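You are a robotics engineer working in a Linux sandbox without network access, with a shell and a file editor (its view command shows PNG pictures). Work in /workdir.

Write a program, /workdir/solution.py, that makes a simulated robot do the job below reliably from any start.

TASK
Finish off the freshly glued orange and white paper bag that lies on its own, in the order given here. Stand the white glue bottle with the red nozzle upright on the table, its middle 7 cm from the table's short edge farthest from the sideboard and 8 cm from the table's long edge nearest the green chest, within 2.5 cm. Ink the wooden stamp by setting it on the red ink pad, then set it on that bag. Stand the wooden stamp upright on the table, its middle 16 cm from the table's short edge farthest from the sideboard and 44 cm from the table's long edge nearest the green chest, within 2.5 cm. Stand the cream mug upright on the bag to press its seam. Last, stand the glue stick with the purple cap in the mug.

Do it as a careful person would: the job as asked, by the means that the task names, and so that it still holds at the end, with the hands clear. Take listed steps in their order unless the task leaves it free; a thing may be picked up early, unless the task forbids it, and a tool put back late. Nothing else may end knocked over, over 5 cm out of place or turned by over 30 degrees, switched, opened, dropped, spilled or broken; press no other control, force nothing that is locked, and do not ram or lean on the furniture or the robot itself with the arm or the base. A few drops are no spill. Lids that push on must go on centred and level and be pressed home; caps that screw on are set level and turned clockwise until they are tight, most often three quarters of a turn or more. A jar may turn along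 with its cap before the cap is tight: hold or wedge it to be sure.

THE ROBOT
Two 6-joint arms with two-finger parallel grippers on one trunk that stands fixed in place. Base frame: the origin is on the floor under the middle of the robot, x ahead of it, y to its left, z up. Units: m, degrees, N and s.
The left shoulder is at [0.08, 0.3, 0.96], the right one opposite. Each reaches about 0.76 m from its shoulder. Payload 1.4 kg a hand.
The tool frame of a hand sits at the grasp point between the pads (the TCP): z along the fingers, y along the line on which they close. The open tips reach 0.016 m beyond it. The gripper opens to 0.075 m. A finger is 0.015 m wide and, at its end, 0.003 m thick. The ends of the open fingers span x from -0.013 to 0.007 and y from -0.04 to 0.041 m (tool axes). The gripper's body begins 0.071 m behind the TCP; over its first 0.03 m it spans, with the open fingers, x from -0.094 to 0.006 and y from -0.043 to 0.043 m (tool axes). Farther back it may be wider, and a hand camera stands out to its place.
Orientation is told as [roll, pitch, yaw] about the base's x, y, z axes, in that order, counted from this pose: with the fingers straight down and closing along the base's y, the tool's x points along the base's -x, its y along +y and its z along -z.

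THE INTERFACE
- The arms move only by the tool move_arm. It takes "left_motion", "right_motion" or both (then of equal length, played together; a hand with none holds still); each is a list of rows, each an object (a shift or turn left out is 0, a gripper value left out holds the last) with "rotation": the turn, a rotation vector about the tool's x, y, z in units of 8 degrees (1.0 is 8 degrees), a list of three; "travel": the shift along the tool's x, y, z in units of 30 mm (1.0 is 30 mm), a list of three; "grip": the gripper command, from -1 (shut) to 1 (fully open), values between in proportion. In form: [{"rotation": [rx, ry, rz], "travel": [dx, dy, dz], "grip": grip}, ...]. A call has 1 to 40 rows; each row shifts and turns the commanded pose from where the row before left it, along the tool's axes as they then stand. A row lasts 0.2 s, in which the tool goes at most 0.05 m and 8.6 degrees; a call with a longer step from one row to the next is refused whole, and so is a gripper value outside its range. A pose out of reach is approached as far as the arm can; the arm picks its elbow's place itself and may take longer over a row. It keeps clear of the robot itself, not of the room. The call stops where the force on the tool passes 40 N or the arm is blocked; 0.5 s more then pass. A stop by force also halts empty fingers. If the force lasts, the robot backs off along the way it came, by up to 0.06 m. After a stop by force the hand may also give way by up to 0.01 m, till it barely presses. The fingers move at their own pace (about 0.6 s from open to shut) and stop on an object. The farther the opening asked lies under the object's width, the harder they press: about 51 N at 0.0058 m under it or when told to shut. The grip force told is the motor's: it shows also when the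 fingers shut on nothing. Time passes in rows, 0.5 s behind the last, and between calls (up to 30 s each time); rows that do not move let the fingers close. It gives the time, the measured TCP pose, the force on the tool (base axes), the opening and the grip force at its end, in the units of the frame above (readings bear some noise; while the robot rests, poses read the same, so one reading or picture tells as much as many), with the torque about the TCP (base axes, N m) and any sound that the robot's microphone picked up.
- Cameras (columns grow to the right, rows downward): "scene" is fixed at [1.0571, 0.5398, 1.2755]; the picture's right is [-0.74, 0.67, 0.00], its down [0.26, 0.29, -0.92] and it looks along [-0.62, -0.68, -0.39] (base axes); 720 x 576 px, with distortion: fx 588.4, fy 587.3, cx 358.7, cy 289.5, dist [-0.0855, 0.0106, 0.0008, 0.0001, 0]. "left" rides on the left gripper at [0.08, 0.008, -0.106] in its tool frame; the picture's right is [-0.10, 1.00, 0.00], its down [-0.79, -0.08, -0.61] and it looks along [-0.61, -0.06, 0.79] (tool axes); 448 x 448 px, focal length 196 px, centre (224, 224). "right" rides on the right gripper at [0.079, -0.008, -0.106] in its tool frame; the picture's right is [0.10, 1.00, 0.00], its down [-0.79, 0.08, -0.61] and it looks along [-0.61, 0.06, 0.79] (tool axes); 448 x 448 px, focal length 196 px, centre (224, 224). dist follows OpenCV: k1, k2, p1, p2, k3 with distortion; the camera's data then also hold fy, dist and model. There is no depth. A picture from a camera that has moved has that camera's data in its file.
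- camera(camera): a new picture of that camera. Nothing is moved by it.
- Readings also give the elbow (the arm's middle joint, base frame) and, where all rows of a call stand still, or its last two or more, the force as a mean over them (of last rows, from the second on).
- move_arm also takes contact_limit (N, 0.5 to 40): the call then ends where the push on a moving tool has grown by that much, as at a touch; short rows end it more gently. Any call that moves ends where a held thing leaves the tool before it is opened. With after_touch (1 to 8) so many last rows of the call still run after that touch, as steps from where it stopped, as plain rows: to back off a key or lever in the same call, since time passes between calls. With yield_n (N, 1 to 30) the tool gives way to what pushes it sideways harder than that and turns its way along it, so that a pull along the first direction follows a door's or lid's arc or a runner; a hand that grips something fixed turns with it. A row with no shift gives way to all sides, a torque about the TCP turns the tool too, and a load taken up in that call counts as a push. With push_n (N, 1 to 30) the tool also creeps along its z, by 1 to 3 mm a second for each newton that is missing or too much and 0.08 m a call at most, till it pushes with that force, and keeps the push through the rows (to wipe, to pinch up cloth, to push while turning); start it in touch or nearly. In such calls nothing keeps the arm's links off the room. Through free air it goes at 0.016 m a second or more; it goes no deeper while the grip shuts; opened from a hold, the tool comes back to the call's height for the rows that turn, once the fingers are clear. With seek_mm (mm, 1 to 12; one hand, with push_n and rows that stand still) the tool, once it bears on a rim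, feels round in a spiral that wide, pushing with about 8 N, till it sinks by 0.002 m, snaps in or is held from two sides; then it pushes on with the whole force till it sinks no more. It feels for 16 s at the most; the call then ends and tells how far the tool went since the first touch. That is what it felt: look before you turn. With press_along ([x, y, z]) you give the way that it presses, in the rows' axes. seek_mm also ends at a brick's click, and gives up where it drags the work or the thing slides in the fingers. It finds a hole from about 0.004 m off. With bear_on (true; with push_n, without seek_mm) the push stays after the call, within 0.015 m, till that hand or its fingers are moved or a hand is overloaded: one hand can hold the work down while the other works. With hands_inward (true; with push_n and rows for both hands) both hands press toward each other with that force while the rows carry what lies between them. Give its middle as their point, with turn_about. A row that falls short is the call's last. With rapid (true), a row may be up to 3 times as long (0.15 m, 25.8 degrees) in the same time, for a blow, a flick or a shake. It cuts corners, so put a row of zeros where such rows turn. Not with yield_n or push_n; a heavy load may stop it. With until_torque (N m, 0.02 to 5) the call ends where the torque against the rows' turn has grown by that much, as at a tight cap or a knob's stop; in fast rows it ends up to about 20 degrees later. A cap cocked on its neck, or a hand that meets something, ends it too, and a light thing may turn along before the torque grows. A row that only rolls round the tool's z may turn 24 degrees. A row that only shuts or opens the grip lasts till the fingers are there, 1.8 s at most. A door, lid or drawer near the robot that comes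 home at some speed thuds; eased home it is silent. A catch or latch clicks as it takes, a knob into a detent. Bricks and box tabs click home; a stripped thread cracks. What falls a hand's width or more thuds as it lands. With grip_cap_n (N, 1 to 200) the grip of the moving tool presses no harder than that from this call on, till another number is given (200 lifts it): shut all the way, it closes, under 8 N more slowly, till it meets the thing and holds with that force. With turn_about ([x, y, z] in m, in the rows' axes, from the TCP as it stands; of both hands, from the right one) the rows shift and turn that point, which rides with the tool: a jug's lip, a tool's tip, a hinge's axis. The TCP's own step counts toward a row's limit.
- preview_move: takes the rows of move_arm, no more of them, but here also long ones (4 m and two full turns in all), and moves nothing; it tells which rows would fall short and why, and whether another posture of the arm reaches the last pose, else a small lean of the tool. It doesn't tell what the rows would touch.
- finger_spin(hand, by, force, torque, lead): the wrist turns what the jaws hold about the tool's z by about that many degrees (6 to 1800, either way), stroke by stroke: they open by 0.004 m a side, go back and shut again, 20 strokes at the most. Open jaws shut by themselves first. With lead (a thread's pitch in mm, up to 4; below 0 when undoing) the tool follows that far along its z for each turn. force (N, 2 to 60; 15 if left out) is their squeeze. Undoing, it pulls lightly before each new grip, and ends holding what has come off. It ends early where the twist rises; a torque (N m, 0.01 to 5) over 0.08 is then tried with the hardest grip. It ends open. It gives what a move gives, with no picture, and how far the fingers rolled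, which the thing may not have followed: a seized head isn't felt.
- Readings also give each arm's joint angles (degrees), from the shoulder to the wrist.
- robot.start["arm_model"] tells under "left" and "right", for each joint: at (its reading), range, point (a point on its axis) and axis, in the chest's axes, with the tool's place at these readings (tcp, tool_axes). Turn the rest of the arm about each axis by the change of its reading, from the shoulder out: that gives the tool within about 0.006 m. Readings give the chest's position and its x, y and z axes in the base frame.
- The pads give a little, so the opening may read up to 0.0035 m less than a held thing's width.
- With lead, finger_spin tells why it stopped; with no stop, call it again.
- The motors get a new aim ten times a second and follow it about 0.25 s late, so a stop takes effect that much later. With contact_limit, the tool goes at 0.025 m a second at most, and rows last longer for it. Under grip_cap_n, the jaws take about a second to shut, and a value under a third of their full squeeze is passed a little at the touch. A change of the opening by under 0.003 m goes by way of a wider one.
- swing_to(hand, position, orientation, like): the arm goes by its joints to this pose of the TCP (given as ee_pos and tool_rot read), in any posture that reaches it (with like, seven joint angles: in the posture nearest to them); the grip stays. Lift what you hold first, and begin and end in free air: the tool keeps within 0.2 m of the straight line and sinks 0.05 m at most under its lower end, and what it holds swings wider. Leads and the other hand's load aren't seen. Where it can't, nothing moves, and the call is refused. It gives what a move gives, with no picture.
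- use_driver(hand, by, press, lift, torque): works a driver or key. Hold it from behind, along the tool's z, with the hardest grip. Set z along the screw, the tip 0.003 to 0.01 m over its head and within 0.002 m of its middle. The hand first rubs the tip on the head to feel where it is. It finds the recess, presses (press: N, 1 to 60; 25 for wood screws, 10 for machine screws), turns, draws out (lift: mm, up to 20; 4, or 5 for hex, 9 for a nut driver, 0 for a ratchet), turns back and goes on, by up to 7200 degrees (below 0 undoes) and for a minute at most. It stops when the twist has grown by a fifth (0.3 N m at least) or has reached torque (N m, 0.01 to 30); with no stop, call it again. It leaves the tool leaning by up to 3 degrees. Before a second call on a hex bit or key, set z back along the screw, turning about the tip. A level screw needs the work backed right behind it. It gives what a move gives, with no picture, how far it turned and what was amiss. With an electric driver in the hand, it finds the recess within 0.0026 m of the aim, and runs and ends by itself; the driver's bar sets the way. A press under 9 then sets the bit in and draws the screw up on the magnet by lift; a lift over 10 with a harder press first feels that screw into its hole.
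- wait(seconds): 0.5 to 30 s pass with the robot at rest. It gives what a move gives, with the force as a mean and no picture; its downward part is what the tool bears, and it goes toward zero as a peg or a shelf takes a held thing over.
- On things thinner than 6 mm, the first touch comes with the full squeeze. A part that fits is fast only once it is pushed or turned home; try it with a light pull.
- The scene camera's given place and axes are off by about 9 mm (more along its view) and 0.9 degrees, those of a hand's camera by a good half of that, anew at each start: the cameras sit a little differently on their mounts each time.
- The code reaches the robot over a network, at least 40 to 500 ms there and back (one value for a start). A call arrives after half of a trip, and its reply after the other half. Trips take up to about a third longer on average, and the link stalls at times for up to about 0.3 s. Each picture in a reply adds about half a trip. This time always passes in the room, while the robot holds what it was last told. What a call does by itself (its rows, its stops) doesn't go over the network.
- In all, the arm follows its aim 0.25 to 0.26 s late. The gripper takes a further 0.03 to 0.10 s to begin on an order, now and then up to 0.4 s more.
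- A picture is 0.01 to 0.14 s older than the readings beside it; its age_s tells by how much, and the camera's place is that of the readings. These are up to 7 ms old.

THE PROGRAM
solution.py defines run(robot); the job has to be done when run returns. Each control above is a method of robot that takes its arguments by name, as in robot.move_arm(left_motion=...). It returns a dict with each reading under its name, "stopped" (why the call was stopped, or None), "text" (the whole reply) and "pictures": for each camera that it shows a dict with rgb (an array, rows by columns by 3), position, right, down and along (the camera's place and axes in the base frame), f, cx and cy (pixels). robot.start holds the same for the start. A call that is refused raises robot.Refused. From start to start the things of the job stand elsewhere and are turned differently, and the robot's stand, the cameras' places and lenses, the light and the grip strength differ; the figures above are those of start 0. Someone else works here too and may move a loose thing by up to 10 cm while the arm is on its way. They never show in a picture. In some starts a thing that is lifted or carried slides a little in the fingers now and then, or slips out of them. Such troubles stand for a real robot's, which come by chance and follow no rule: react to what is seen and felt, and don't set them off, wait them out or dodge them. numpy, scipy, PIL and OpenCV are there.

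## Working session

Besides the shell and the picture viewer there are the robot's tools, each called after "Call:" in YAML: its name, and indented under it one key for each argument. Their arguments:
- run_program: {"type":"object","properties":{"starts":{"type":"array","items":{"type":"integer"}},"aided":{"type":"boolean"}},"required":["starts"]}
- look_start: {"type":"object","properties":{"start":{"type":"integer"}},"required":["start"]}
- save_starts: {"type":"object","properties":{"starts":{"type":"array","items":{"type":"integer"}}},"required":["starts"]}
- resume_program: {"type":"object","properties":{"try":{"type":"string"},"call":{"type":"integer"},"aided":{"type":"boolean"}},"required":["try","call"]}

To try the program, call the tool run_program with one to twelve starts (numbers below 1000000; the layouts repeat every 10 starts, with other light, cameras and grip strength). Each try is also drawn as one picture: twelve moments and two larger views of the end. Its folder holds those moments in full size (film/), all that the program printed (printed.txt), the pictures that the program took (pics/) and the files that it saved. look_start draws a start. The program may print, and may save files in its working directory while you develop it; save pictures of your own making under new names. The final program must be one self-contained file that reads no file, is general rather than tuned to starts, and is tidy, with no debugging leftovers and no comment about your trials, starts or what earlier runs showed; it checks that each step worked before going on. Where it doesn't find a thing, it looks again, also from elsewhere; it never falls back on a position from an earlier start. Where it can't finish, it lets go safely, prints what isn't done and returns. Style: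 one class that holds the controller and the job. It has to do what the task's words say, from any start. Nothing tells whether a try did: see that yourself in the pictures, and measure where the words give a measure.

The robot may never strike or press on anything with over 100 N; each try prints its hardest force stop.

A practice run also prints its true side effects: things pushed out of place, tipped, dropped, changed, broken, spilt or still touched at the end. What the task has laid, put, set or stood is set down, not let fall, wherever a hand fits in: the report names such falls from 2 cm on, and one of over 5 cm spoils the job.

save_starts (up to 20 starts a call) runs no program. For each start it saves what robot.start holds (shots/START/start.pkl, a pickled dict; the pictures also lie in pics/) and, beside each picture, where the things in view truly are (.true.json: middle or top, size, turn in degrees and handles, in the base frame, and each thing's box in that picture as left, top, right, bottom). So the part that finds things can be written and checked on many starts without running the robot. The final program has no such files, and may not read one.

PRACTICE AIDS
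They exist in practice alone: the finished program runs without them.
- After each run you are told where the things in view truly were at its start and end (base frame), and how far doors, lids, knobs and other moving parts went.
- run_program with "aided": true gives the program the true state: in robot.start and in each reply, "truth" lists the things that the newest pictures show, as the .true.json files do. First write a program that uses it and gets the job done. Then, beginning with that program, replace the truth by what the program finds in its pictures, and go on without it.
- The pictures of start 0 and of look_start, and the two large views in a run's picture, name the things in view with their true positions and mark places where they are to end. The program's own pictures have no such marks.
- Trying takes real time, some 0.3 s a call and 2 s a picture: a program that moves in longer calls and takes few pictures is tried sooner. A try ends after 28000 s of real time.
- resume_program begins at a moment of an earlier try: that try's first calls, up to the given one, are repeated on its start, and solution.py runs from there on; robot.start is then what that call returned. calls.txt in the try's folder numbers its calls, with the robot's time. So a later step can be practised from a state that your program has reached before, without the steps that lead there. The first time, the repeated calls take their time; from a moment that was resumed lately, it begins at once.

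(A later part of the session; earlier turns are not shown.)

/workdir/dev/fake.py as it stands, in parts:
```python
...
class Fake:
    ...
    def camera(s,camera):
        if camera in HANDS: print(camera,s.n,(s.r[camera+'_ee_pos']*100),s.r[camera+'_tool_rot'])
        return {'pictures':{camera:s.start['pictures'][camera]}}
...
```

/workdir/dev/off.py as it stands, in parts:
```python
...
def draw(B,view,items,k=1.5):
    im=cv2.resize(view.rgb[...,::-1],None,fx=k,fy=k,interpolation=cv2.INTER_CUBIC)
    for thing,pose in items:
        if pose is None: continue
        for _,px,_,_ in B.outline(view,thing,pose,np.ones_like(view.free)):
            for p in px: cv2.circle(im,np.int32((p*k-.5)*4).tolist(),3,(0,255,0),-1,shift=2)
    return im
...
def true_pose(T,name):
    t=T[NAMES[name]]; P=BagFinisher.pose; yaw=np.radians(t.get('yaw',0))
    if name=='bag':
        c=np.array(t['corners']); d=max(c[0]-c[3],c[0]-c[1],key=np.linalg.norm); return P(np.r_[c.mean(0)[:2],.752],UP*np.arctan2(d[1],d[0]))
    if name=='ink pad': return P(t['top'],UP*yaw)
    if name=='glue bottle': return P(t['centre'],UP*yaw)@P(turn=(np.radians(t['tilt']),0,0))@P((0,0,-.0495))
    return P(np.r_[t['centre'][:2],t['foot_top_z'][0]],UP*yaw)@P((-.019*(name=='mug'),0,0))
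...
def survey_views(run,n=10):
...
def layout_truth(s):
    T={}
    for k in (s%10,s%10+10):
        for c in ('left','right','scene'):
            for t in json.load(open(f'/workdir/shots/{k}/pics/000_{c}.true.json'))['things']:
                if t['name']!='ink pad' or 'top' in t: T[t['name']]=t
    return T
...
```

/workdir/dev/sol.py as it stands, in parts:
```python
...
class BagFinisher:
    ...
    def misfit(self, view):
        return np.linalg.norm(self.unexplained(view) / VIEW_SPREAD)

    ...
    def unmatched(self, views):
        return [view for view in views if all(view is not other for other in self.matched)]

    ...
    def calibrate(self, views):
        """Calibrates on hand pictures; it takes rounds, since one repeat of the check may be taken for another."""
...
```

```bash
cd /workdir; cat dev/p0.py dev/p2.py
```

```text
"""Finishes the glued paper bag: bottle up, stamp inked and used, mug on the bag, stick in the mug.

The arms' readings and the cameras' places are only roughly true, so the robot first calibrates
itself by matching the tablecloth between the hand cameras and the scene camera. Things are found
by fitting their shapes to the pictures. Every step is a planned pick and place that is looked at
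before, during and after, and is repeated if it did not hold.

Poses are 4 x 4 matrices in the base frame, lengths are in metres and angles in radians.
"""
import itertools
from functools import partial
from types import SimpleNamespace as Record

import cv2
import numpy as np
from scipy.spatial import cKDTree
from scipy.spatial.transform import Rotation

HANDS = ("left", "right")
JOINTS = [0, 1, 3, 4, 5, 6]  # the third of the seven readings belongs to no joint
UP = np.array([0.0, 0.0, 1.0])
FULL_OPENING = 0.075
BEAM = np.array([[-0.05, -0.44, 0.79], [0.168, 0.44, 0.86]])  # the bar that carries the shoulders
PAD_MIDDLE = -0.003  # the tool's x at the middle of the tapering finger pads
FRICTION = np.radians([0.2, 0.25, 0.4, 0.3, 0.3, 0.3])  # how far each joint stays behind its aim
STRETCH_FRICTION = np.radians([0, 1.1, 0, 0, 0, 0])  # and how much more for each metre of reach
DIP = 0.018  # how far a moving hand may sink under its path, for each metre of reach

TABLE_TOP = 0.75
CLOTH_HUE = np.array([1.08, 1.0, 1.0])  # the checked cloth's mean red, green and blue, in proportion
EDGE_ROUNDING = 0.008  # the cloth curves out of sight this far inside the table's edge
BOTTLE_PLACE = (0.08, 0.07)  # from the long edge by the chest, from the short edge
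STAMP_PLACE = (0.44, 0.16)
MUG_FLOOR = 0.009
CLUTTER_HEIGHT = 0.025  # taken for all else that lies on the cloth
STANDOFF = 0.085  # the open hand comes from and leaves to this far from a grasp
LIFT = 0.035  # a thing is first lifted this far
MOST_TRIES = 12  # at one step
STILL_THERE = 0.9  # this share of the agreement that finds a thing is enough at its known place
NEAR_MISSES = 0.019 * np.array([(1, 0, 0), (0, 1, 0), (-1, 0, 0), (0, -1, 0)])  # tried round a thing that fits poorly

# How a held thing may have moved in the fingers, as (swing about their closing line, slide downward).
LOAD_GUESSES = [(0, 0), (0.25, 0), (-0.25, 0), (0, 0.012), (0.55, 0), (-0.55, 0), (0.25, 0.015), (-0.25, 0.015),
                (0, 0.025), (0.9, 0), (-0.9, 0), (1.3, 0), (-1.3, 0)]
LOAD_SPREAD = [0.005, 0.002, 0.005, 0.04, 0.12, 0.06]  # how far off each guess may be, in the tool's axes
FIRM_SPREAD = [0.003, 0.0015, 0.003, 0.015, 0.025, 0.025]  # the same for a thing that has not moved

# The first looks, as (point on the table, camera's place) for the left arm; the right one mirrors them.
SURVEY = [((0.42, 0.27), (0.34, 0.3, 1.08)), ((0.66, 0.24), (0.46, 0.28, 1.06)),
          ((0.68, 0.0), (0.48, 0.13, 1.02)), ((0.42, 0.0), (0.38, 0.1, 1.06))]

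# Pictures are matched in a plan view: their projection on this grid in the table's plane.
CELL = 0.002
GRID = np.stack(np.meshgrid(np.arange(0.1, 1.0, CELL), np.arange(-0.75, 0.75, CELL), [TABLE_TOP],
                            indexing="ij"), -1)[:, :, 0].astype(np.float32)

# Expected size of the errors that the calibration estimates.
SCENE_SPREAD = [0.009] * 3 + [0.011] * 3  # the scene camera's shift and turn
ARM_SPREAD = [0.025] * 6 + [0.002, 0.003, 0.012, 0.01] + [0.002] * 3 + [0.006] * 3  # offsets, sag, tool
VIEW_SPREAD = np.array([0.0012] * 3 + [0.005] * 3)  # what the arm's model leaves unexplained
EDGE_WEIGHT = 10  # of the papers' edges against the check pattern
WORST_MISFIT = 3.4  # a picture that is off by more of these spreads is taken to be wrongly matched


class BagFinisher:
    """The controller and the job."""

    def __init__(self, robot):
        self.robot = robot
        self.reading = dict(robot.start)
        self.random = np.random.default_rng(0)
        self.arms = {hand: self.build_arm(hand) for hand in HANDS}
        self.things = self.build_things()
        self.error_spread = np.array(SCENE_SPREAD + 2 * ARM_SPREAD)
        self.error = np.zeros(len(self.error_spread))
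        self.error_covariance = np.diag(self.error_spread ** 2)
        self.gains = {camera: np.ones(3) for camera in ("scene",) + HANDS}  # white balance
        self.scenes = []  # scene pictures, oldest first
        self.matched = []  # hand pictures that the calibration rests on
        self.reference = None  # the scene pictures' plan view
        self.table = None  # pose of the table's corner
        self.cloth = None  # grid cells seen to be bare cloth
        self.on_cloth = None  # grid cells within the cloth's bounds
        self.clutter = np.zeros((0, 3))  # points on whatever else stands on the table
        self.failed_grasps = []  # tool poses at which a pick went wrong

    # ------------------------------------------------------------------ geometry

    @staticmethod
    def pose(position=(0, 0, 0), turn=(0, 0, 0), axes=None):
        """Poses from positions and either rotation vectors or matrices."""
        if axes is None:
            turn = np.asarray(turn, float)
            axes = Rotation.from_rotvec(turn.reshape(-1, 3)).as_matrix().reshape(turn.shape + (3,))
        position = np.asarray(position, float)
        pose = np.zeros(np.broadcast_shapes(position.shape[:-1], axes.shape[:-2]) + (4, 4))
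        pose[..., :3, :3], pose[..., :3, 3], pose[..., 3, 3] = axes, position, 1
        return pose

    @staticmethod
    def apply(pose, points):
        return np.atleast_2d(points) @ np.swapaxes(pose[..., :3, :3], -1, -2) + pose[..., None, :3, 3]

    @staticmethod
    def shifted(pose, shift):
        pose = pose.copy()
        pose[..., :3, 3] += shift
        return pose

    @staticmethod
    def displaced(pose, change):
        """The pose shifted by change[:3] and turned about its own origin by change[3:]."""
        pose = pose.copy()
        pose[:3, :3] = Rotation.from_rotvec(change[3:]).as_matrix() @ pose[:3, :3]
        pose[:3, 3] += change[:3]
        return pose

    @staticmethod
    def difference(target, pose):
        """The change that displaces pose to target."""
        turn = Rotation.from_matrix(target[:3, :3] @ pose[:3, :3].T).as_rotvec()
        return np.r_[target[:3, 3] - pose[:3, 3], turn]

    @staticmethod
    def point_motion(points, centre):
        """How points move with a small shift and a small turn about centre (n x 3 x 6)."""
        turning = np.cross(np.eye(3), (points - centre)[:, None]).transpose(0, 2, 1)
        return np.concatenate([np.broadcast_to(np.eye(3), turning.shape), turning], 2)

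    @staticmethod
    def blur(image, sigma):
        return cv2.GaussianBlur(image.astype(np.float32), (0, 0), sigma)

    @staticmethod
    def sample(image, pixels):
        """The image at these pixel places (rows x columns x 2), zero outside it."""
        pixels = np.clip(pixels - 0.5, -9, 2000).astype(np.float32)
        return cv2.remap(image, pixels[..., 0], pixels[..., 1], cv2.INTER_LINEAR)

    # ------------------------------------------------------------------ pictures

    def camera_pose(self, picture):
        left, _, right = np.linalg.svd(np.array([picture[key] for key in ("right", "down", "along")]).T)
        return self.pose(picture["position"], axes=left @ right)

    def make_view(self, name, picture):
        """A picture with its lens, the pose at which it was read and the pixels free of the robot."""
        arm = self.arms.get(name)
        view = Record(camera=name, arm=arm, rgb=np.asarray(picture["rgb"]), read=self.camera_pose(picture), colours={},
                      focal=np.array([picture["f"], picture.get("fy", picture["f"])]),
                      centre=np.array([picture["cx"], picture["cy"]]),
                      distortion=np.array(picture.get("dist", np.zeros(5))), change=self.error[:6].copy())
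        if arm:
            view.read = view.read @ np.linalg.inv(arm.given_mount)
            view.effects = self.error_effects(arm, view.read)
            view.change, view.opening = view.effects @ self.error[arm.errors], self.opening(arm)
        self.place_view(view)
        robot = np.zeros(view.rgb.shape[:2], np.uint8)
        for other in self.arms.values():
            if other is arm:
                robot |= cv2.dilate(self.silhouette(view, self.gripper_parts(view.opening), view.origin),
                                    np.ones((7, 7) if self.matched else (21, 21)))
                continue
            centres, radii = self.arm_spheres(other, self.tool(other)[None], self.opening(other))
            for pixel, depth, radius in zip(*self.project(view, centres[0]), radii):
                if depth > 0.06:
                    cv2.circle(robot, np.int32(pixel).tolist(), int(view.focal[0] * (radius + 0.006) / depth), 1, -1)
        view.free = (1 - robot).astype(np.float32)
        for thing in self.things.values():
            if thing.pose is not None and not thing.flat:
                robot |= cv2.dilate(self.silhouette(view, thing.parts, thing.pose), np.ones((7, 7)))
        view.bare = 1 - robot
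        return view

    def balanced(self, view):
        """The picture without its grain and its camera's colour cast, which burnt-out pixels do not have."""
        image = self.blur(view.rgb, 0.6)
        unburnt = np.clip((255 - image.min(-1, keepdims=True)) / 60, 0, 1)
        return image * (1 + np.float32(self.gains[view.camera] - 1) * unburnt)

    def place_view(self, view):
        view.origin = self.displaced(view.read, view.change)
        view.pose = view.origin @ view.arm.mount if view.arm else view.origin

    def take_view(self, name):
        """A new picture; once the robot is calibrated, it refines the calibration too."""
        view = self.make_view(name, self.robot.camera(camera=name)["pictures"][name])
        if not view.arm:
            self.scenes = self.scenes[:2] + [view]
        elif self.matched:
            for old in self.matched:
                old.colours = {}
            self.locate_view(view)
        return view

    @staticmethod
    def distort(view, flat):
        k1, k2, p1, p2, k3 = view.distortion
        x, y = flat[..., 0], flat[..., 1]
        r = np.minimum(x * x + y * y, 2)
        gain = 1 + r * (k1 + r * (k2 + r * k3))
        return np.stack([x * gain + 2 * p1 * x * y + p2 * (r + 2 * x * x),
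                         y * gain + 2 * p2 * x * y + p1 * (r + 2 * y * y)], -1)

    def project(self, view, points):
        """Pixels and depths of points; points behind the camera land far outside the picture."""
        local = (points - view.pose[:3, 3].astype(points.dtype)) @ view.pose[:3, :3].astype(points.dtype)
        depth = local[..., 2]
        flat = np.where(depth[..., None] > 0.005, local[..., :2] / np.maximum(depth, 0.005)[..., None], 20)
        return (self.distort(view, flat) if view.distortion.any() else flat) * view.focal + view.centre, depth

    def on_table(self, view, pixels):
        """Where the rays through pixels meet the table's plane."""
        flat = seen = (pixels - view.centre) / view.focal
        for _ in range(4 * view.distortion.any()):
            flat = flat + seen - self.distort(view, flat)
        rays = np.c_[flat, np.ones(len(flat))] @ view.pose[:3, :3].T
        return view.pose[:3, 3] + rays * (TABLE_TOP - view.pose[2, 3]) / rays[:, 2:]

    def plane_motion(self, view, points):
        """How points seen on the table's plane move as the view is displaced (n x 2 x 6)."""
        rays = points - view.pose[:3, 3]
        onto_plane = np.eye(3) - rays[:, :, None] * UP / rays[:, 2, None, None]
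        return (onto_plane @ self.point_motion(points, view.origin[:3, 3]))[:, :2]

    def silhouette(self, view, parts, pose):
        mask = np.zeros(view.rgb.shape[:2], np.uint8)
        for part in parts:
            pixels, depth = self.project(view, self.apply(pose, part.corners))
            if (depth > 0.005).sum() > 2:
                corners = np.int32(np.clip(pixels[depth > 0.005] - 0.5, -2000, 2000) * 8)
                cv2.fillConvexPoly(mask, cv2.convexHull(corners), 1, shift=3)
        return mask

    # ------------------------------------------------------------------ calibration

    def plan_view(self, view):
        """The picture laid on the table's plane: the cloth, its check pattern and the edges of the papers on it."""
        pixels, depth = self.project(view, GRID)
        image = self.sample(self.balanced(view), pixels)
        sharp = depth ** 2 / (view.focal[0] * (view.pose[2, 3] - TABLE_TOP)) < 0.009
        seen = cv2.erode(np.uint8((self.sample(np.float32(view.bare), pixels) > 0.99) & sharp), np.ones((3, 3))) > 0
        light = image.sum(-1) + 12
        redness, warmth = (image[..., 0] - image[..., 1]) / light, (image[..., 1] - image[..., 2]) / light
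        plain = seen & (np.abs(warmth + 0.01) < 0.05) & (light < 480) & (np.abs(redness - 0.03) < 0.25)
        checked = (self.blur(plain & (redness < -0.025), 6) > 0.05) & (self.blur(plain & (redness > 0.05), 6) > 0.05)
        whole = cv2.morphologyEx(np.uint8(plain & checked), cv2.MORPH_CLOSE, np.ones((3, 3)))
        cloth = np.float32(cv2.erode(whole, np.ones((3, 3))))

        def mean(values, sigma, where=cloth):
            return self.blur(values * where, sigma) / (self.blur(where, sigma) + 1e-4)

        pattern = []
        for values, sigma, weight in ((redness, 7, 1.0), (np.log(light), 3, 0.6)):
            detail = mean(values, 1) - mean(values, sigma)
            pattern.append(weight * cloth * np.clip(detail / np.sqrt(mean(detail ** 2, 7) + 2e-5), -2, 2))
        paper = np.clip(5 * np.log(light / (np.median(light[cloth > 0]) if cloth.any() else 200)) - 2.75, -1, 1)
        return Record(image=image, seen=seen, whole=whole > 0, cloth=cloth, pattern=np.stack(pattern, -1),
                      edges=np.float32(seen * (paper - mean(paper, 2.5, seen))))

    def balance(self, views):
        """Sets each camera's gains so that it sees the cloth in its usual hue."""
        for camera, gains in self.gains.items():
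            plans = [self.plan_view(view) for view in views if view.camera == camera]
            cloth = np.concatenate([plan.image[plan.cloth > 0] for plan in plans])
            if len(cloth) > 1000:
                gains *= CLOTH_HUE * cloth[:, 1].mean() / cloth.mean(0)
        for view in views:
            view.colours = {}

    def update_reference(self):
        plans = [self.plan_view(view) for view in self.scenes]
        count, seen = sum(plan.cloth for plan in plans), sum(np.float32(plan.seen) for plan in plans)
        self.reference = Record(pattern=sum(plan.pattern for plan in plans) / np.maximum(count, 1)[..., None],
                                edges=sum(plan.edges for plan in plans) / np.maximum(seen, 1),
                                cloth=np.minimum(count, 1), change=self.error[:6].copy())

    def correlate(self, plan, reach, edge_weight=0):
        """For patches of a plan view: their places, and how well each fits the reference at shifts of up to reach.

        The check repeats; the papers' edges tell which repeat is the right one.
        """
        half, reference = 10, self.reference
        size, span = (2 * half + 1,) * 2, half + reach
        cover = cv2.blur(plan.cloth * cv2.blur(reference.cloth, (reach, reach)), size)
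        telling = (cover > 0.35) | (edge_weight * cv2.blur(plan.edges ** 2, size) > 0.15)
        own_energy, energy = (plan.pattern ** 2).sum(-1), (reference.pattern ** 2).sum(-1)
        layers = ((reference.pattern, plan.pattern), (energy, plan.cloth), (reference.cloth, own_energy),
                  (reference.edges, plan.edges / np.prod(size, dtype=np.float32)))
        points, fits = [], []
        for i, j in itertools.product(*(range(span, length - span, 12) for length in cover.shape)):
            if telling[i, j]:
                patch, window = (np.s_[i - far:i + far + 1, j - far:j + far + 1] for far in (half, span))
                check, theirs, own, edges = (cv2.matchTemplate(fixed[window], moving[patch], cv2.TM_CCORR)
                                             for fixed, moving in layers)
                fits.append(check / np.sqrt((theirs + 25) * (own + 25)) + edge_weight * edges)
                weight = plan.cloth[patch] * reference.cloth[patch] + 1e-3
                points.append((GRID[patch] * weight[..., None]).sum((0, 1), float) / weight.sum(dtype=float))
        return np.reshape(points, (-1, 3)), np.reshape(fits, (-1, 2 * reach + 1, 2 * reach + 1))

    def open_displacements(self, view):
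        """How the view may still be displaced against the scene (a covariance's root), and by how many cells."""
        ahead = self.on_table(view, view.centre * np.array([[0.5, 0.2], [1.5, 0.2], [1, 0.6]]))
        own, theirs = (self.plane_motion(other, ahead).reshape(6, 6) for other in (view, self.scenes[0]))
        effects = np.zeros((6, len(self.error)))
        effects[:, :6], effects[:, view.arm.errors] = -np.linalg.lstsq(own, theirs, rcond=1e-2)[0], view.effects
        root = np.linalg.cholesky(effects @ self.error_covariance @ effects.T + np.diag((1.5 * VIEW_SPREAD) ** 2))
        return root, int(np.clip(3 * np.linalg.norm(own @ root, axis=1).mean() / CELL, 7, 32))

    def search_view(self, view):
        """Tries the displacements that are still open, takes the one that fits best and tells its lead."""
        root, reach = self.open_displacements(view)
        points, fits = self.correlate(self.plan_view(view), reach, EDGE_WEIGHT)
        if len(points) < 8:
            return 0
        motion = self.plane_motion(view, points) @ root / CELL
        patches = np.arange(len(points))[:, None]

        def score(tries):
            cells = np.clip(np.rint(motion @ tries.T).astype(int) + reach, 0, 2 * reach)
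            return fits[patches, cells[:, 0], cells[:, 1]].sum(0) - 0.2 * (tries ** 2).sum(1)

        tries = self.random.normal(size=(reach, 30 * reach, 6))
        tries[0, 0] = 0
        tries = tries.reshape(-1, 6)[np.argsort(-np.ravel([score(batch) for batch in tries]))[:3 * reach]]
        stiffness = np.einsum("kai,kaj->ij", motion, motion) / len(points) / 6 + 2 * np.eye(6)
        step = np.linalg.cholesky(np.linalg.inv(stiffness))
        for size in np.geomspace(0.8, 0.1, 10):
            near = tries[:, None] + size * self.random.normal(size=(len(tries), 40, 6)) @ step.T
            near[:, 0] = tries
            scores = score(near.reshape(-1, 6)).reshape(len(tries), -1)
            tries, scores = near[np.arange(len(tries)), scores.argmax(1)], scores.max(1)
        best = tries[scores.argmax()]
        rivals = np.linalg.norm(motion @ (tries - best).T, axis=1).mean(0) > 6
        view.change = view.change + root @ best
        self.place_view(view)
        return scores.max() - scores[rivals].max(initial=0)

    def match_view(self, view):
        """Pairs the view's pixels with the scene camera's where both show the same bit of cloth; False if few do."""
        reach, own, theirs = 4, [], []
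        points, fits = self.correlate(self.plan_view(view), reach)
        for point, fit in zip(points, fits):
            i, j = np.unravel_index(fit.argmax(), fit.shape)
            if fit[i, j] > 0.55 and 0 < min(i, j) and max(i, j) < 2 * reach:
                before, after = fit[[i - 1, i], [j, j - 1]], fit[[i + 1, i], [j, j + 1]]
                peak = (i, j) + (after - before) / (4 * fit[i, j] - 2 * after - 2 * before + 1e-9)
                own.append(point)
                theirs.append(point + CELL * np.r_[peak - reach, 0])
        if len(own) < max(8, 0.4 * len(points)):
            return False
        scene = Record(**{**vars(self.scenes[0]), "change": self.reference.change})
        self.place_view(scene)
        view.pairs = self.project(view, np.array(own))[0], self.project(scene, np.array(theirs))[0]
        return True

    def adjust(self):
        """Fits the scene camera's, the arms' and each picture's errors to all pixel pairs."""
        count = len(self.error)
        for _ in range(5):
            normal, pull, views = np.diag(self.error_spread ** -2.0), -self.error / self.error_spread ** 2, []
            for view in self.matched:
                own, theirs = self.on_table(view, view.pairs[0]), self.on_table(self.scenes[0], view.pairs[1])
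                rows = np.zeros((2 * len(own) + 6, 6 + count))
                rows[:-6, :6] = self.plane_motion(view, own).reshape(-1, 6)
                rows[:-6, 6:12] = -self.plane_motion(self.scenes[0], theirs).reshape(-1, 6)
                rows[-6:, :6], rows[-6:, 6 + view.arm.errors] = np.eye(6), -view.effects
                gaps, residual = (theirs - own)[:, :2], self.unexplained(view)
                trust = 1 / (1 + (gaps ** 2).sum(1) / (0.002 ** 2 + np.median((gaps ** 2).sum(1))))
                weights = np.r_[np.repeat(trust, 2) / 0.0015 ** 2, VIEW_SPREAD ** -2.0]
                block, side = rows.T @ (rows * weights[:, None]), rows.T @ (weights * np.r_[gaps.ravel(), -residual])
                inverse = np.linalg.inv(block[:6, :6])
                normal += block[6:, 6:] - block[6:, :6] @ inverse @ block[:6, 6:]
                pull += side[6:] - block[6:, :6] @ inverse @ side[:6]
                views.append((view, inverse @ side[:6], inverse @ block[:6, 6:]))
            self.error_covariance = np.linalg.inv(normal)
            step = self.error_covariance @ pull
            self.error += step
            for view, alone, coupling in views:
                view.change = view.change + alone - coupling @ step
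            for view in self.scenes:
                view.change = self.error[:6].copy()
            for view in self.matched + self.scenes:
                self.place_view(view)
        if np.abs(self.error[:6] - self.reference.change).max() > 0.0005:
            self.update_reference()

    def expect(self, view):
        """Places a hand picture by the calibration alone."""
        view.change = view.effects @ self.error[view.arm.errors]
        self.place_view(view)

    def unexplained(self, view):
        return view.change - view.effects @ self.error[view.arm.errors]

    def misfit(self, view):
        return np.linalg.norm(self.unexplained(view) / VIEW_SPREAD)

    def consistent(self):
        return all(self.misfit(view) < WORST_MISFIT for view in self.matched)

    def locate_view(self, view):
        """Adds a hand picture to the calibration, if its cloth can be matched beyond doubt."""
        self.expect(view)
        if self.search_view(view) > 1.5 and self.match_view(view):
            self.matched.append(view)
            self.adjust()
            view.arm.residual = view.read[:3, 3], self.unexplained(view)
        else:
            self.expect(view)

    def unmatched(self, views):
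        return [view for view in views if all(view is not other for other in self.matched)]

    def reconcile(self, views):
        """Drops the matched pictures that the others contradict, and matches the rest by what those tell."""
        self.adjust()
        while not self.consistent():
            self.matched = sorted(self.matched, key=self.misfit)[:-1]
            self.adjust()
        for view in self.unmatched(views):
            self.locate_view(view)
        self.matched = [view for view in self.matched if self.match_view(view)]
        self.adjust()
        for view in self.unmatched(views):
            self.expect(view)

    def undo_slip(self, arm):
        """Shifts an arm's pictures together if they fit better a whole repeat of the check away; True if so."""
        reach, views = 30, [view for view in self.matched if view.arm is arm]
        total = np.zeros((2 * reach + 1,) * 2)
        for view in views:
            total += self.correlate(self.plan_view(view), reach, 4 * EDGE_WEIGHT)[1].sum(0)
        slip = np.array(np.unravel_index(total.argmax(), total.shape)) - reach
        if np.abs(slip).max() < 6 or total.max() < total[reach, reach] + 5:
            return False
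        for view in views:
            view.change[:2] += CELL * slip
            self.place_view(view)
        self.matched = [view for view in self.matched if view.arm is not arm or self.match_view(view)]
        return True

    def calibrate_mount(self, arm, views):
        """Finds how the camera sits on the hand from the open fingers' outlines."""
        fingers = Record(name="fingers", parts=self.gripper_parts(views[0].opening), middle=np.zeros(3), labels=())
        camera = self.pose(axes=arm.given_mount[:3, :3])
        fixed = [Record(**{**vars(view), "pose": camera, "free": np.ones_like(view.free)}) for view in views]
        pose, _ = self.fit(fingers, self.pose(-arm.given_mount[:3, 3]), fixed, [0.005] * 3 + [0.006] * 3,
                           reach=0.014, frame=np.eye(4))
        arm.mount = np.linalg.inv(pose) @ camera

    def calibrate(self, views):
        """Calibrates on hand pictures; it takes rounds, since one repeat of the check may be taken for another."""
        for _ in range(2):
            self.balance(views + self.scenes)
        for arm in self.arms.values():
            self.calibrate_mount(arm, [view for view in views if view.arm is arm])
        self.update_reference()
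        for view in views:
            self.expect(view)
        for doubt in (1, 0.6):
            self.error_covariance = doubt * np.diag(self.error_spread ** 2)
            self.matched = [view for view in views if self.search_view(view) > 1.5 and self.match_view(view)]
            self.reconcile(views)
        for _ in range(3):
            if not any([self.undo_slip(arm) for arm in self.arms.values()]) and self.consistent():
                break
            self.reconcile(views)
```

```bash
cd /workdir; cat dev/off.py dev/w5.py dev/logtail.py
```

```text
import sys,time; sys.path.insert(0,'/workdir/dev')
from lib import load,truth,table,pickle,np,cv2,json
from mont import mont
from sol import *
np.set_printoptions(precision=1,suppress=True,linewidth=200)
def draw(B,view,items,k=1.5):
    im=cv2.resize(view.rgb[...,::-1],None,fx=k,fy=k,interpolation=cv2.INTER_CUBIC)
    for thing,pose in items:
        if pose is None: continue
        for _,px,_,_ in B.outline(view,thing,pose,np.ones_like(view.free)):
            for p in px: cv2.circle(im,np.int32((p*k-.5)*4).tolist(),3,(0,255,0),-1,shift=2)
    return im
def from_log(run,idx):
    log=pickle.load(open(f'/workdir/runs/{run}/log.pkl','rb'))
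    B=BagFinisher(Record(start=log[0])); B.scenes=[B.make_view('scene',log[0]['pictures']['scene'])]
    V=[B.make_view(h,log[0]['pictures'][h]) for h in HANDS]
    for i in idx:
        B.reading=log[i]; V.append(B.make_view(log[i]['tag'],log[i]['pictures'][log[i]['tag']]))
    return B,V,log
NAMES={'glue bottle':'glue bottle','stamp':'rubber stamp','mug':'mug','glue stick':'glue stick','ink pad':'ink pad','bag':'folded bag blank'}
def true_pose(T,name):
    t=T[NAMES[name]]; P=BagFinisher.pose; yaw=np.radians(t.get('yaw',0))
    if name=='bag':
        c=np.array(t['corners']); d=max(c[0]-c[3],c[0]-c[1],key=np.linalg.norm); return P(np.r_[c.mean(0)[:2],.752],UP*np.arctan2(d[1],d[0]))
    if name=='ink pad': return P(t['top'],UP*yaw)
    if name=='glue bottle': return P(t['centre'],UP*yaw)@P(turn=(np.radians(t['tilt']),0,0))@P((0,0,-.0495))
    return P(np.r_[t['centre'][:2],t['foot_top_z'][0]],UP*yaw)@P((-.019*(name=='mug'),0,0))
def getlog(run): return pickle.load(open(f'/workdir/runs/{run}/log.pkl','rb'))
def survey_views(run,n=10):
    log=getlog(run); st=log[0]
    B=BagFinisher(Record(start=st)); B.scenes=[B.make_view('scene',st['pictures']['scene'])]
    V=[B.make_view(h,st['pictures'][h]) for h in HANDS]
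    for e in log[1:]:
        if e['call']!='camera': B.reading.update({k:v for k,v in e.items() if k!='pictures'}); continue
        c=e['args']['camera']; v=B.make_view(c,e['pictures'][c])
        if c=='scene': B.scenes.append(v); break
        V.append(v)
    return B,V,log
def layout_truth(s):
    T={}
    for k in (s%10,s%10+10):
        for c in ('left','right','scene'):
            for t in json.load(open(f'/workdir/shots/{k}/pics/000_{c}.true.json'))['things']:
                if t['name']!='ink pad' or 'top' in t: T[t['name']]=t
    return T
RUNS=[0,1,2,3,4,5,8,9,11,16]
def gold_views(run):
    log=pickle.load(open(f'/workdir/dev/gold/{run}.log','rb')); st=log[0]
    B=BagFinisher(Record(start=st)); B.scenes=[B.make_view('scene',st['pictures']['scene'])]
    V=[B.make_view(h,st['pictures'][h]) for h in HANDS]
    for e in log[1:]:
        if e['call']!='camera': B.reading.update({k:v for k,v in e.items() if k!='pictures'}); continue
        c=e['args']['camera']; v=B.make_view(c,e['pictures'][c])
        if c=='scene': B.scenes.append(v); break
        V.append(v)
    return B,V,pickle.load(open(f'/workdir/dev/gold/{run}.pkl','rb'))
import glob as _g,os as _o
GOLD=sorted(_o.path.basename(p)[:-4] for p in _g.glob('/workdir/dev/gold/*.pkl'))
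def gold_state(run):
    B,V,G=gold_views(run); B.gains=G['gains']; B.error=G['error'].copy()
    for h in HANDS: B.arms[h].mount=G['mounts'][h]
    for v in B.scenes: v.change=B.error[:6].copy(); B.place_view(v)
    for v,p in zip(V,G['pairs']):
        B.expect(v)
        if p is not None: v.pairs=p; B.matched.append(v)
    B.update_reference(); B.adjust(); return B,V,G
def planning_state(run):
    """a controller with the run's own surveyed things, table and clutter (cached)"""
    f=f'/tmp/plan_{run}.pkl'
    B,V,log=survey_views(run); notes=log[0]['notes']; s=[n for n in notes if n['name']=='survey'][0]
    for k,p in s['poses'].items(): B.things[k].pose=p.copy(); B.things[k].missing=False
    B.table=s['table']
    if not _o.path.exists(f):
        for t in B.things.values(): t.pose=None
        B.calibrate(V); B.map_cloth(V+[B.scenes[-1]]); pickle.dump((B.cloth,B.on_cloth,B.error),open(f,'wb'))
        for k,p in s['poses'].items(): B.things[k].pose=p.copy()
    B.cloth,B.on_cloth,B.error=pickle.load(open(f,'rb')); B.map_clutter()
    return B,log,notes
# calibration benchmark: w5.py first step seed stress force
from off import *
import resource
seed,stress,force=int(sys.argv[3]),float(sys.argv[4]),int(sys.argv[5])
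for run in (GOLD[int(sys.argv[1])::int(sys.argv[2])] if len(sys.argv)<7 else sys.argv[6:]):
    k=GOLD.index(run)
    B,V,G=gold_views(run); B.random=np.random.default_rng([seed,k]); t0=time.time()
    if stress:
        B.error=stress*B.random.normal(size=len(B.error))*B.error_spread
        for v in B.scenes: v.change=B.error[:6].copy(); B.place_view(v)
    def state():
        return ''.join('-' if p is None else ('.' if np.median(np.linalg.norm(B.on_table(v,p[0])-B.on_table(B.scenes[0],p[1]),axis=1))<.008 else 'X') if not B.unmatched([v]) else 'u' for v,p in zip(V,G['pairs']))
    mt=B.reconcile; hist=[]
    def m(views):
        mt(views); hist.append(state())
        if len(sys.argv)>6: print(state(),'prior',np.linalg.norm(B.error/B.error_spread).round(1),np.array([B.misfit(v) for v in V]),[len(getattr(v,"pairs",[[]])[0]) for v in V],[None if p is None else round(1000*np.median(np.linalg.norm(B.on_table(v,p[0])-B.on_table(B.scenes[0],p[1]),axis=1))) for v,p in zip(V,G['pairs'])])
        if force and len(hist)==2:
            yaw=np.pi/4*(run[-1]=='1')+B.random.integers(4)*np.pi/2; who=[('left',),('right',),HANDS][k%3]
            for v in B.matched:
                if v.camera in who: v.change[:2]+=.0394*np.array([np.cos(yaw),np.sin(yaw)]); B.place_view(v)
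            B.matched=[v for v in B.matched if B.match_view(v)]; mt(views); hist.append('>'+state())
    B.reconcile=m
    B.calibrate(V)
    print('BAD' if 'X' in hist[-1] else 'ok ',run.ljust(14),*hist,len(B.matched),round(max(map(B.misfit,B.matched)),1),round(time.time()-t0),resource.getrusage(resource.RUSAGE_SELF).ru_maxrss//1024,flush=True)


# ---- development logging (not part of the final program)
import pickle as _pickle, traceback as _traceback, time as _time
_run = run
class _Logged:
    def __init__(s, robot):
        s._r = robot; s.Refused = robot.Refused; s.log = []; s.notes = []
        s.start = {k: v for k, v in robot.start.items() if k != 'truth'}
        s._keep('start', {}, robot.start)
    def _keep(s, name, kw, r):
        d = {k: v for k, v in r.items() if k not in ('pictures', 'text')}
        d['pictures'] = {c: dict(p) for c, p in (r.get('pictures') or {}).items()}
        d['call'] = name; d['args'] = kw; d['text'] = ' | '.join(l for l in r.get('text', '').split('\n') if l[:5] not in ('left_', 'right', 'chest', 'truth', 'left ') and l[:2] != 't:')[:300]
        s.log.append(d)
    def __getattr__(s, name):
        def f(**kw):
            r = getattr(s._r, name)(**kw); s._keep(name, kw, r)
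            return {k: v for k, v in r.items() if k != 'truth'}
        return f
def run(robot):
    R = _Logged(robot); t0 = _time.time()
    try:
        _run(R)
    except Exception:
        print(_traceback.format_exc()[-1200:])
    _pickle.dump(R.log, open('log.pkl', 'wb'))
    print('calls', len(R.log), 'real', round(_time.time() - t0))
def _wrap(name):
    f = getattr(BagFinisher, name)
    def g(self, *a, **k):
        t0 = _time.time(); n0 = len(self.robot.log); r = f(self, *a, **k)
        info = {'n0': n0, 'n': len(self.robot.log), 'name': name, 'time': _time.time() - t0,
                'poses': {n: None if t.pose is None else t.pose.copy() for n, t in self.things.items()},
                'missing': [n for n, t in self.things.items() if t.missing],
                'tools': {h: self.tool(x) for h, x in self.arms.items()}, 'table': self.table,
                'grasps': {h: x.grasp if x.load else None for h, x in self.arms.items()},
                'thing': next((x.name for x in a if hasattr(x, 'surface')), None) or next((x.load.name for x in self.arms.values() if x.load), None)}
        if name == 'plan_next': info['r'] = r and dict(thing=r.thing.name, hand=r.arm.hand, cost=r.cost, grasp=r.grasp, shift=r.shift, place=r.placing.pose, aside=r.aside is not None)
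        elif name == 'take_view': info['r'] = dict(cam=a[0], pose=r.pose.copy(), origin=r.origin.copy(), matched=any(v is r for v in self.matched), free=np.packbits(r.free > 0))
        elif name == 'carry': info['r'] = r and r.pose
        elif name == 'move_to': info['r'] = (r, self.difference(a[1], self.tool(a[0])))
        elif name == 'attempt': info['r'] = (a[0].text, r); info['thing'] = a[0].thing.name; _pickle.dump(self.robot.log, open('log.pkl', 'wb'))
        elif name == 'revise': info['r'] = [s.done for s in a[0]]
        elif name in ('line_up', 'still_fits'): info['r'] = bool(r)
        else: info['r'] = r
        if name != 'fit' or a[0].name != 'fingers': self.robot.log[0].setdefault('notes', []).append(info)
        return r
    setattr(BagFinisher, name, g)
for _n in ('recognise survey plan_next take_view fit search track review check_load pick_up carry set_down move_to attempt find travel revise line_up still_fits put_aside inspect approach').split():
    _wrap(_n)
```

```bash
cd /workdir; export OMP_NUM_THREADS=1 OPENBLAS_NUM_THREADS=1; cat > dev/z1.py <<'E'
# calibrate a run's survey offline and compare the things' truth outlines
from off import *
run=sys.argv[1]; seed=int(sys.argv[2]) if len(sys.argv)>2 else 0
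B,V,log=survey_views(run); B.random=np.random.default_rng(seed)
mt=B.reconcile
def m(views):
    mt(views); print(''.join('u' if B.unmatched([v]) else '.' for v in V),'prior',np.linalg.norm(B.error/B.error_spread).round(1),np.array([B.misfit(v) for v in V]),[len(getattr(v,"pairs",[[]])[0]) for v in V])
B.reconcile=m
B.calibrate(V)
print([v.camera[0] for v in V]); print((B.error/B.error_spread))
T=layout_truth(int(run.split('start')[1]))
T.update({t['name']:t for t in log[0].get('truth',{}).get('things',[])} if isinstance(log[0].get('truth'),dict) else {})
items=[(B.things[n],true_pose(T,n)) for n in B.things]
ims=[draw(B,v,items,1) for v in V]+[cv2.resize(draw(B,B.scenes[-1],items,1),(448,448))]+[cv2.resize(draw(B,B.scenes[0],items,1),(448,448))]
cv2.imwrite('/workdir/dev/a.png',np.vstack([np.hstack(ims[i:i+4]) for i in (0,4,8)]))
notes=log[0]['notes']
print([(n['n'],n['r']['cam'][0],n['r']['matched']) for n in notes if n['name']=='take_view'])
E
timeout 300 python dev/z1.py 017_start7621; python dev/rep.py 017_start7621 2 | cut -c1-220 | head -70
```

```text
.u.....u.. prior 3.1 [0.7 0.  0.8 0.9 0.4 0.4 0.7 0.  0.8 1. ] [95, 0, 174, 138, 11, 32, 13, 0, 32, 36]
.u.u...u.. prior 8.4 [0.4 0.  1.3 0.  3.4 2.9 0.5 0.  1.1 1. ] [89, 0, 170, 140, 13, 35, 14, 0, 32, 36]
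.u.....u.. prior 3.2 [0.7 0.  0.8 0.9 0.3 0.4 0.6 0.  0.7 0.9] [92, 0, 173, 139, 10, 33, 13, 0, 30, 35]
['l', 'r', 'l', 'l', 'l', 'l', 'r', 'r', 'r', 'r']
[ 0.6 -0.6  0.2 -0.   0.  -1.1 -0.1 -0.6  0.  -1.   0.4 -1.3  0.4  0.  -0.1 -0.  -0.1 -0.1  0.4  0.1 -0.2 -0.3  0.1  0.  -0.1 -0.1  1.9 -0.2  0.2 -0.1  0.2 -0.1 -0.3  0.2  0.2  0.   0.5 -0.1]
[(4, 'l', False), (6, 'l', False), (8, 'l', False), (10, 'l', False), (13, 'r', False), (15, 'r', False), (17, 'r', False), (19, 'r', False), (21, 's', False), (23, 'l', True), (24, 's', False), (26, 'l', True), (27, 's', False), (29, 'l', False), (30, 's', False), (32, 'l', True), (33, 's', False), (35, 'l', True), (36, 's', False), (37, 's', False), (39, 'l', True), (40, 's', False), (42, 'l', True), (43, 's', False), (45, 'l', True), (46, 's', False), (49, 'r', True), (50, 's', False)]
23   search glue bottle 0.88 was [.88] d
23 find glue bottle looks3 | err[ 7 -5 1] tilt 90/90 foot0.75
23   search stamp 0.90 was [.9] d
23 find stamp looks0 | err[14 -2 0] tilt 0/0 foot0.75
23   search mug 0.56 was [.38] d
26   search mug 0.00 was [.25] d
28 unmatched
29   search mug 0.00 was [.15] d
32   search mug 0.00 was [.14] d
35   search mug 0.00 was [.09] d
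36   search mug 0.00 was [.1] d
39   search mug 0.00 was [.1] d
42   search mug 0.00 was [.13] d
45   search mug 0.00 was [.09] d
49   search mug 0.00 was [.29] d
49 find mug looks26
   Giving up: I cannot find the mug.
Not done: stand the glue bottle at its place; ink the stamp; stamp the bag; stand the stamp at its place; stand the mug on the bag; stand the glue stick in the mug.
calls 51 real 371
```

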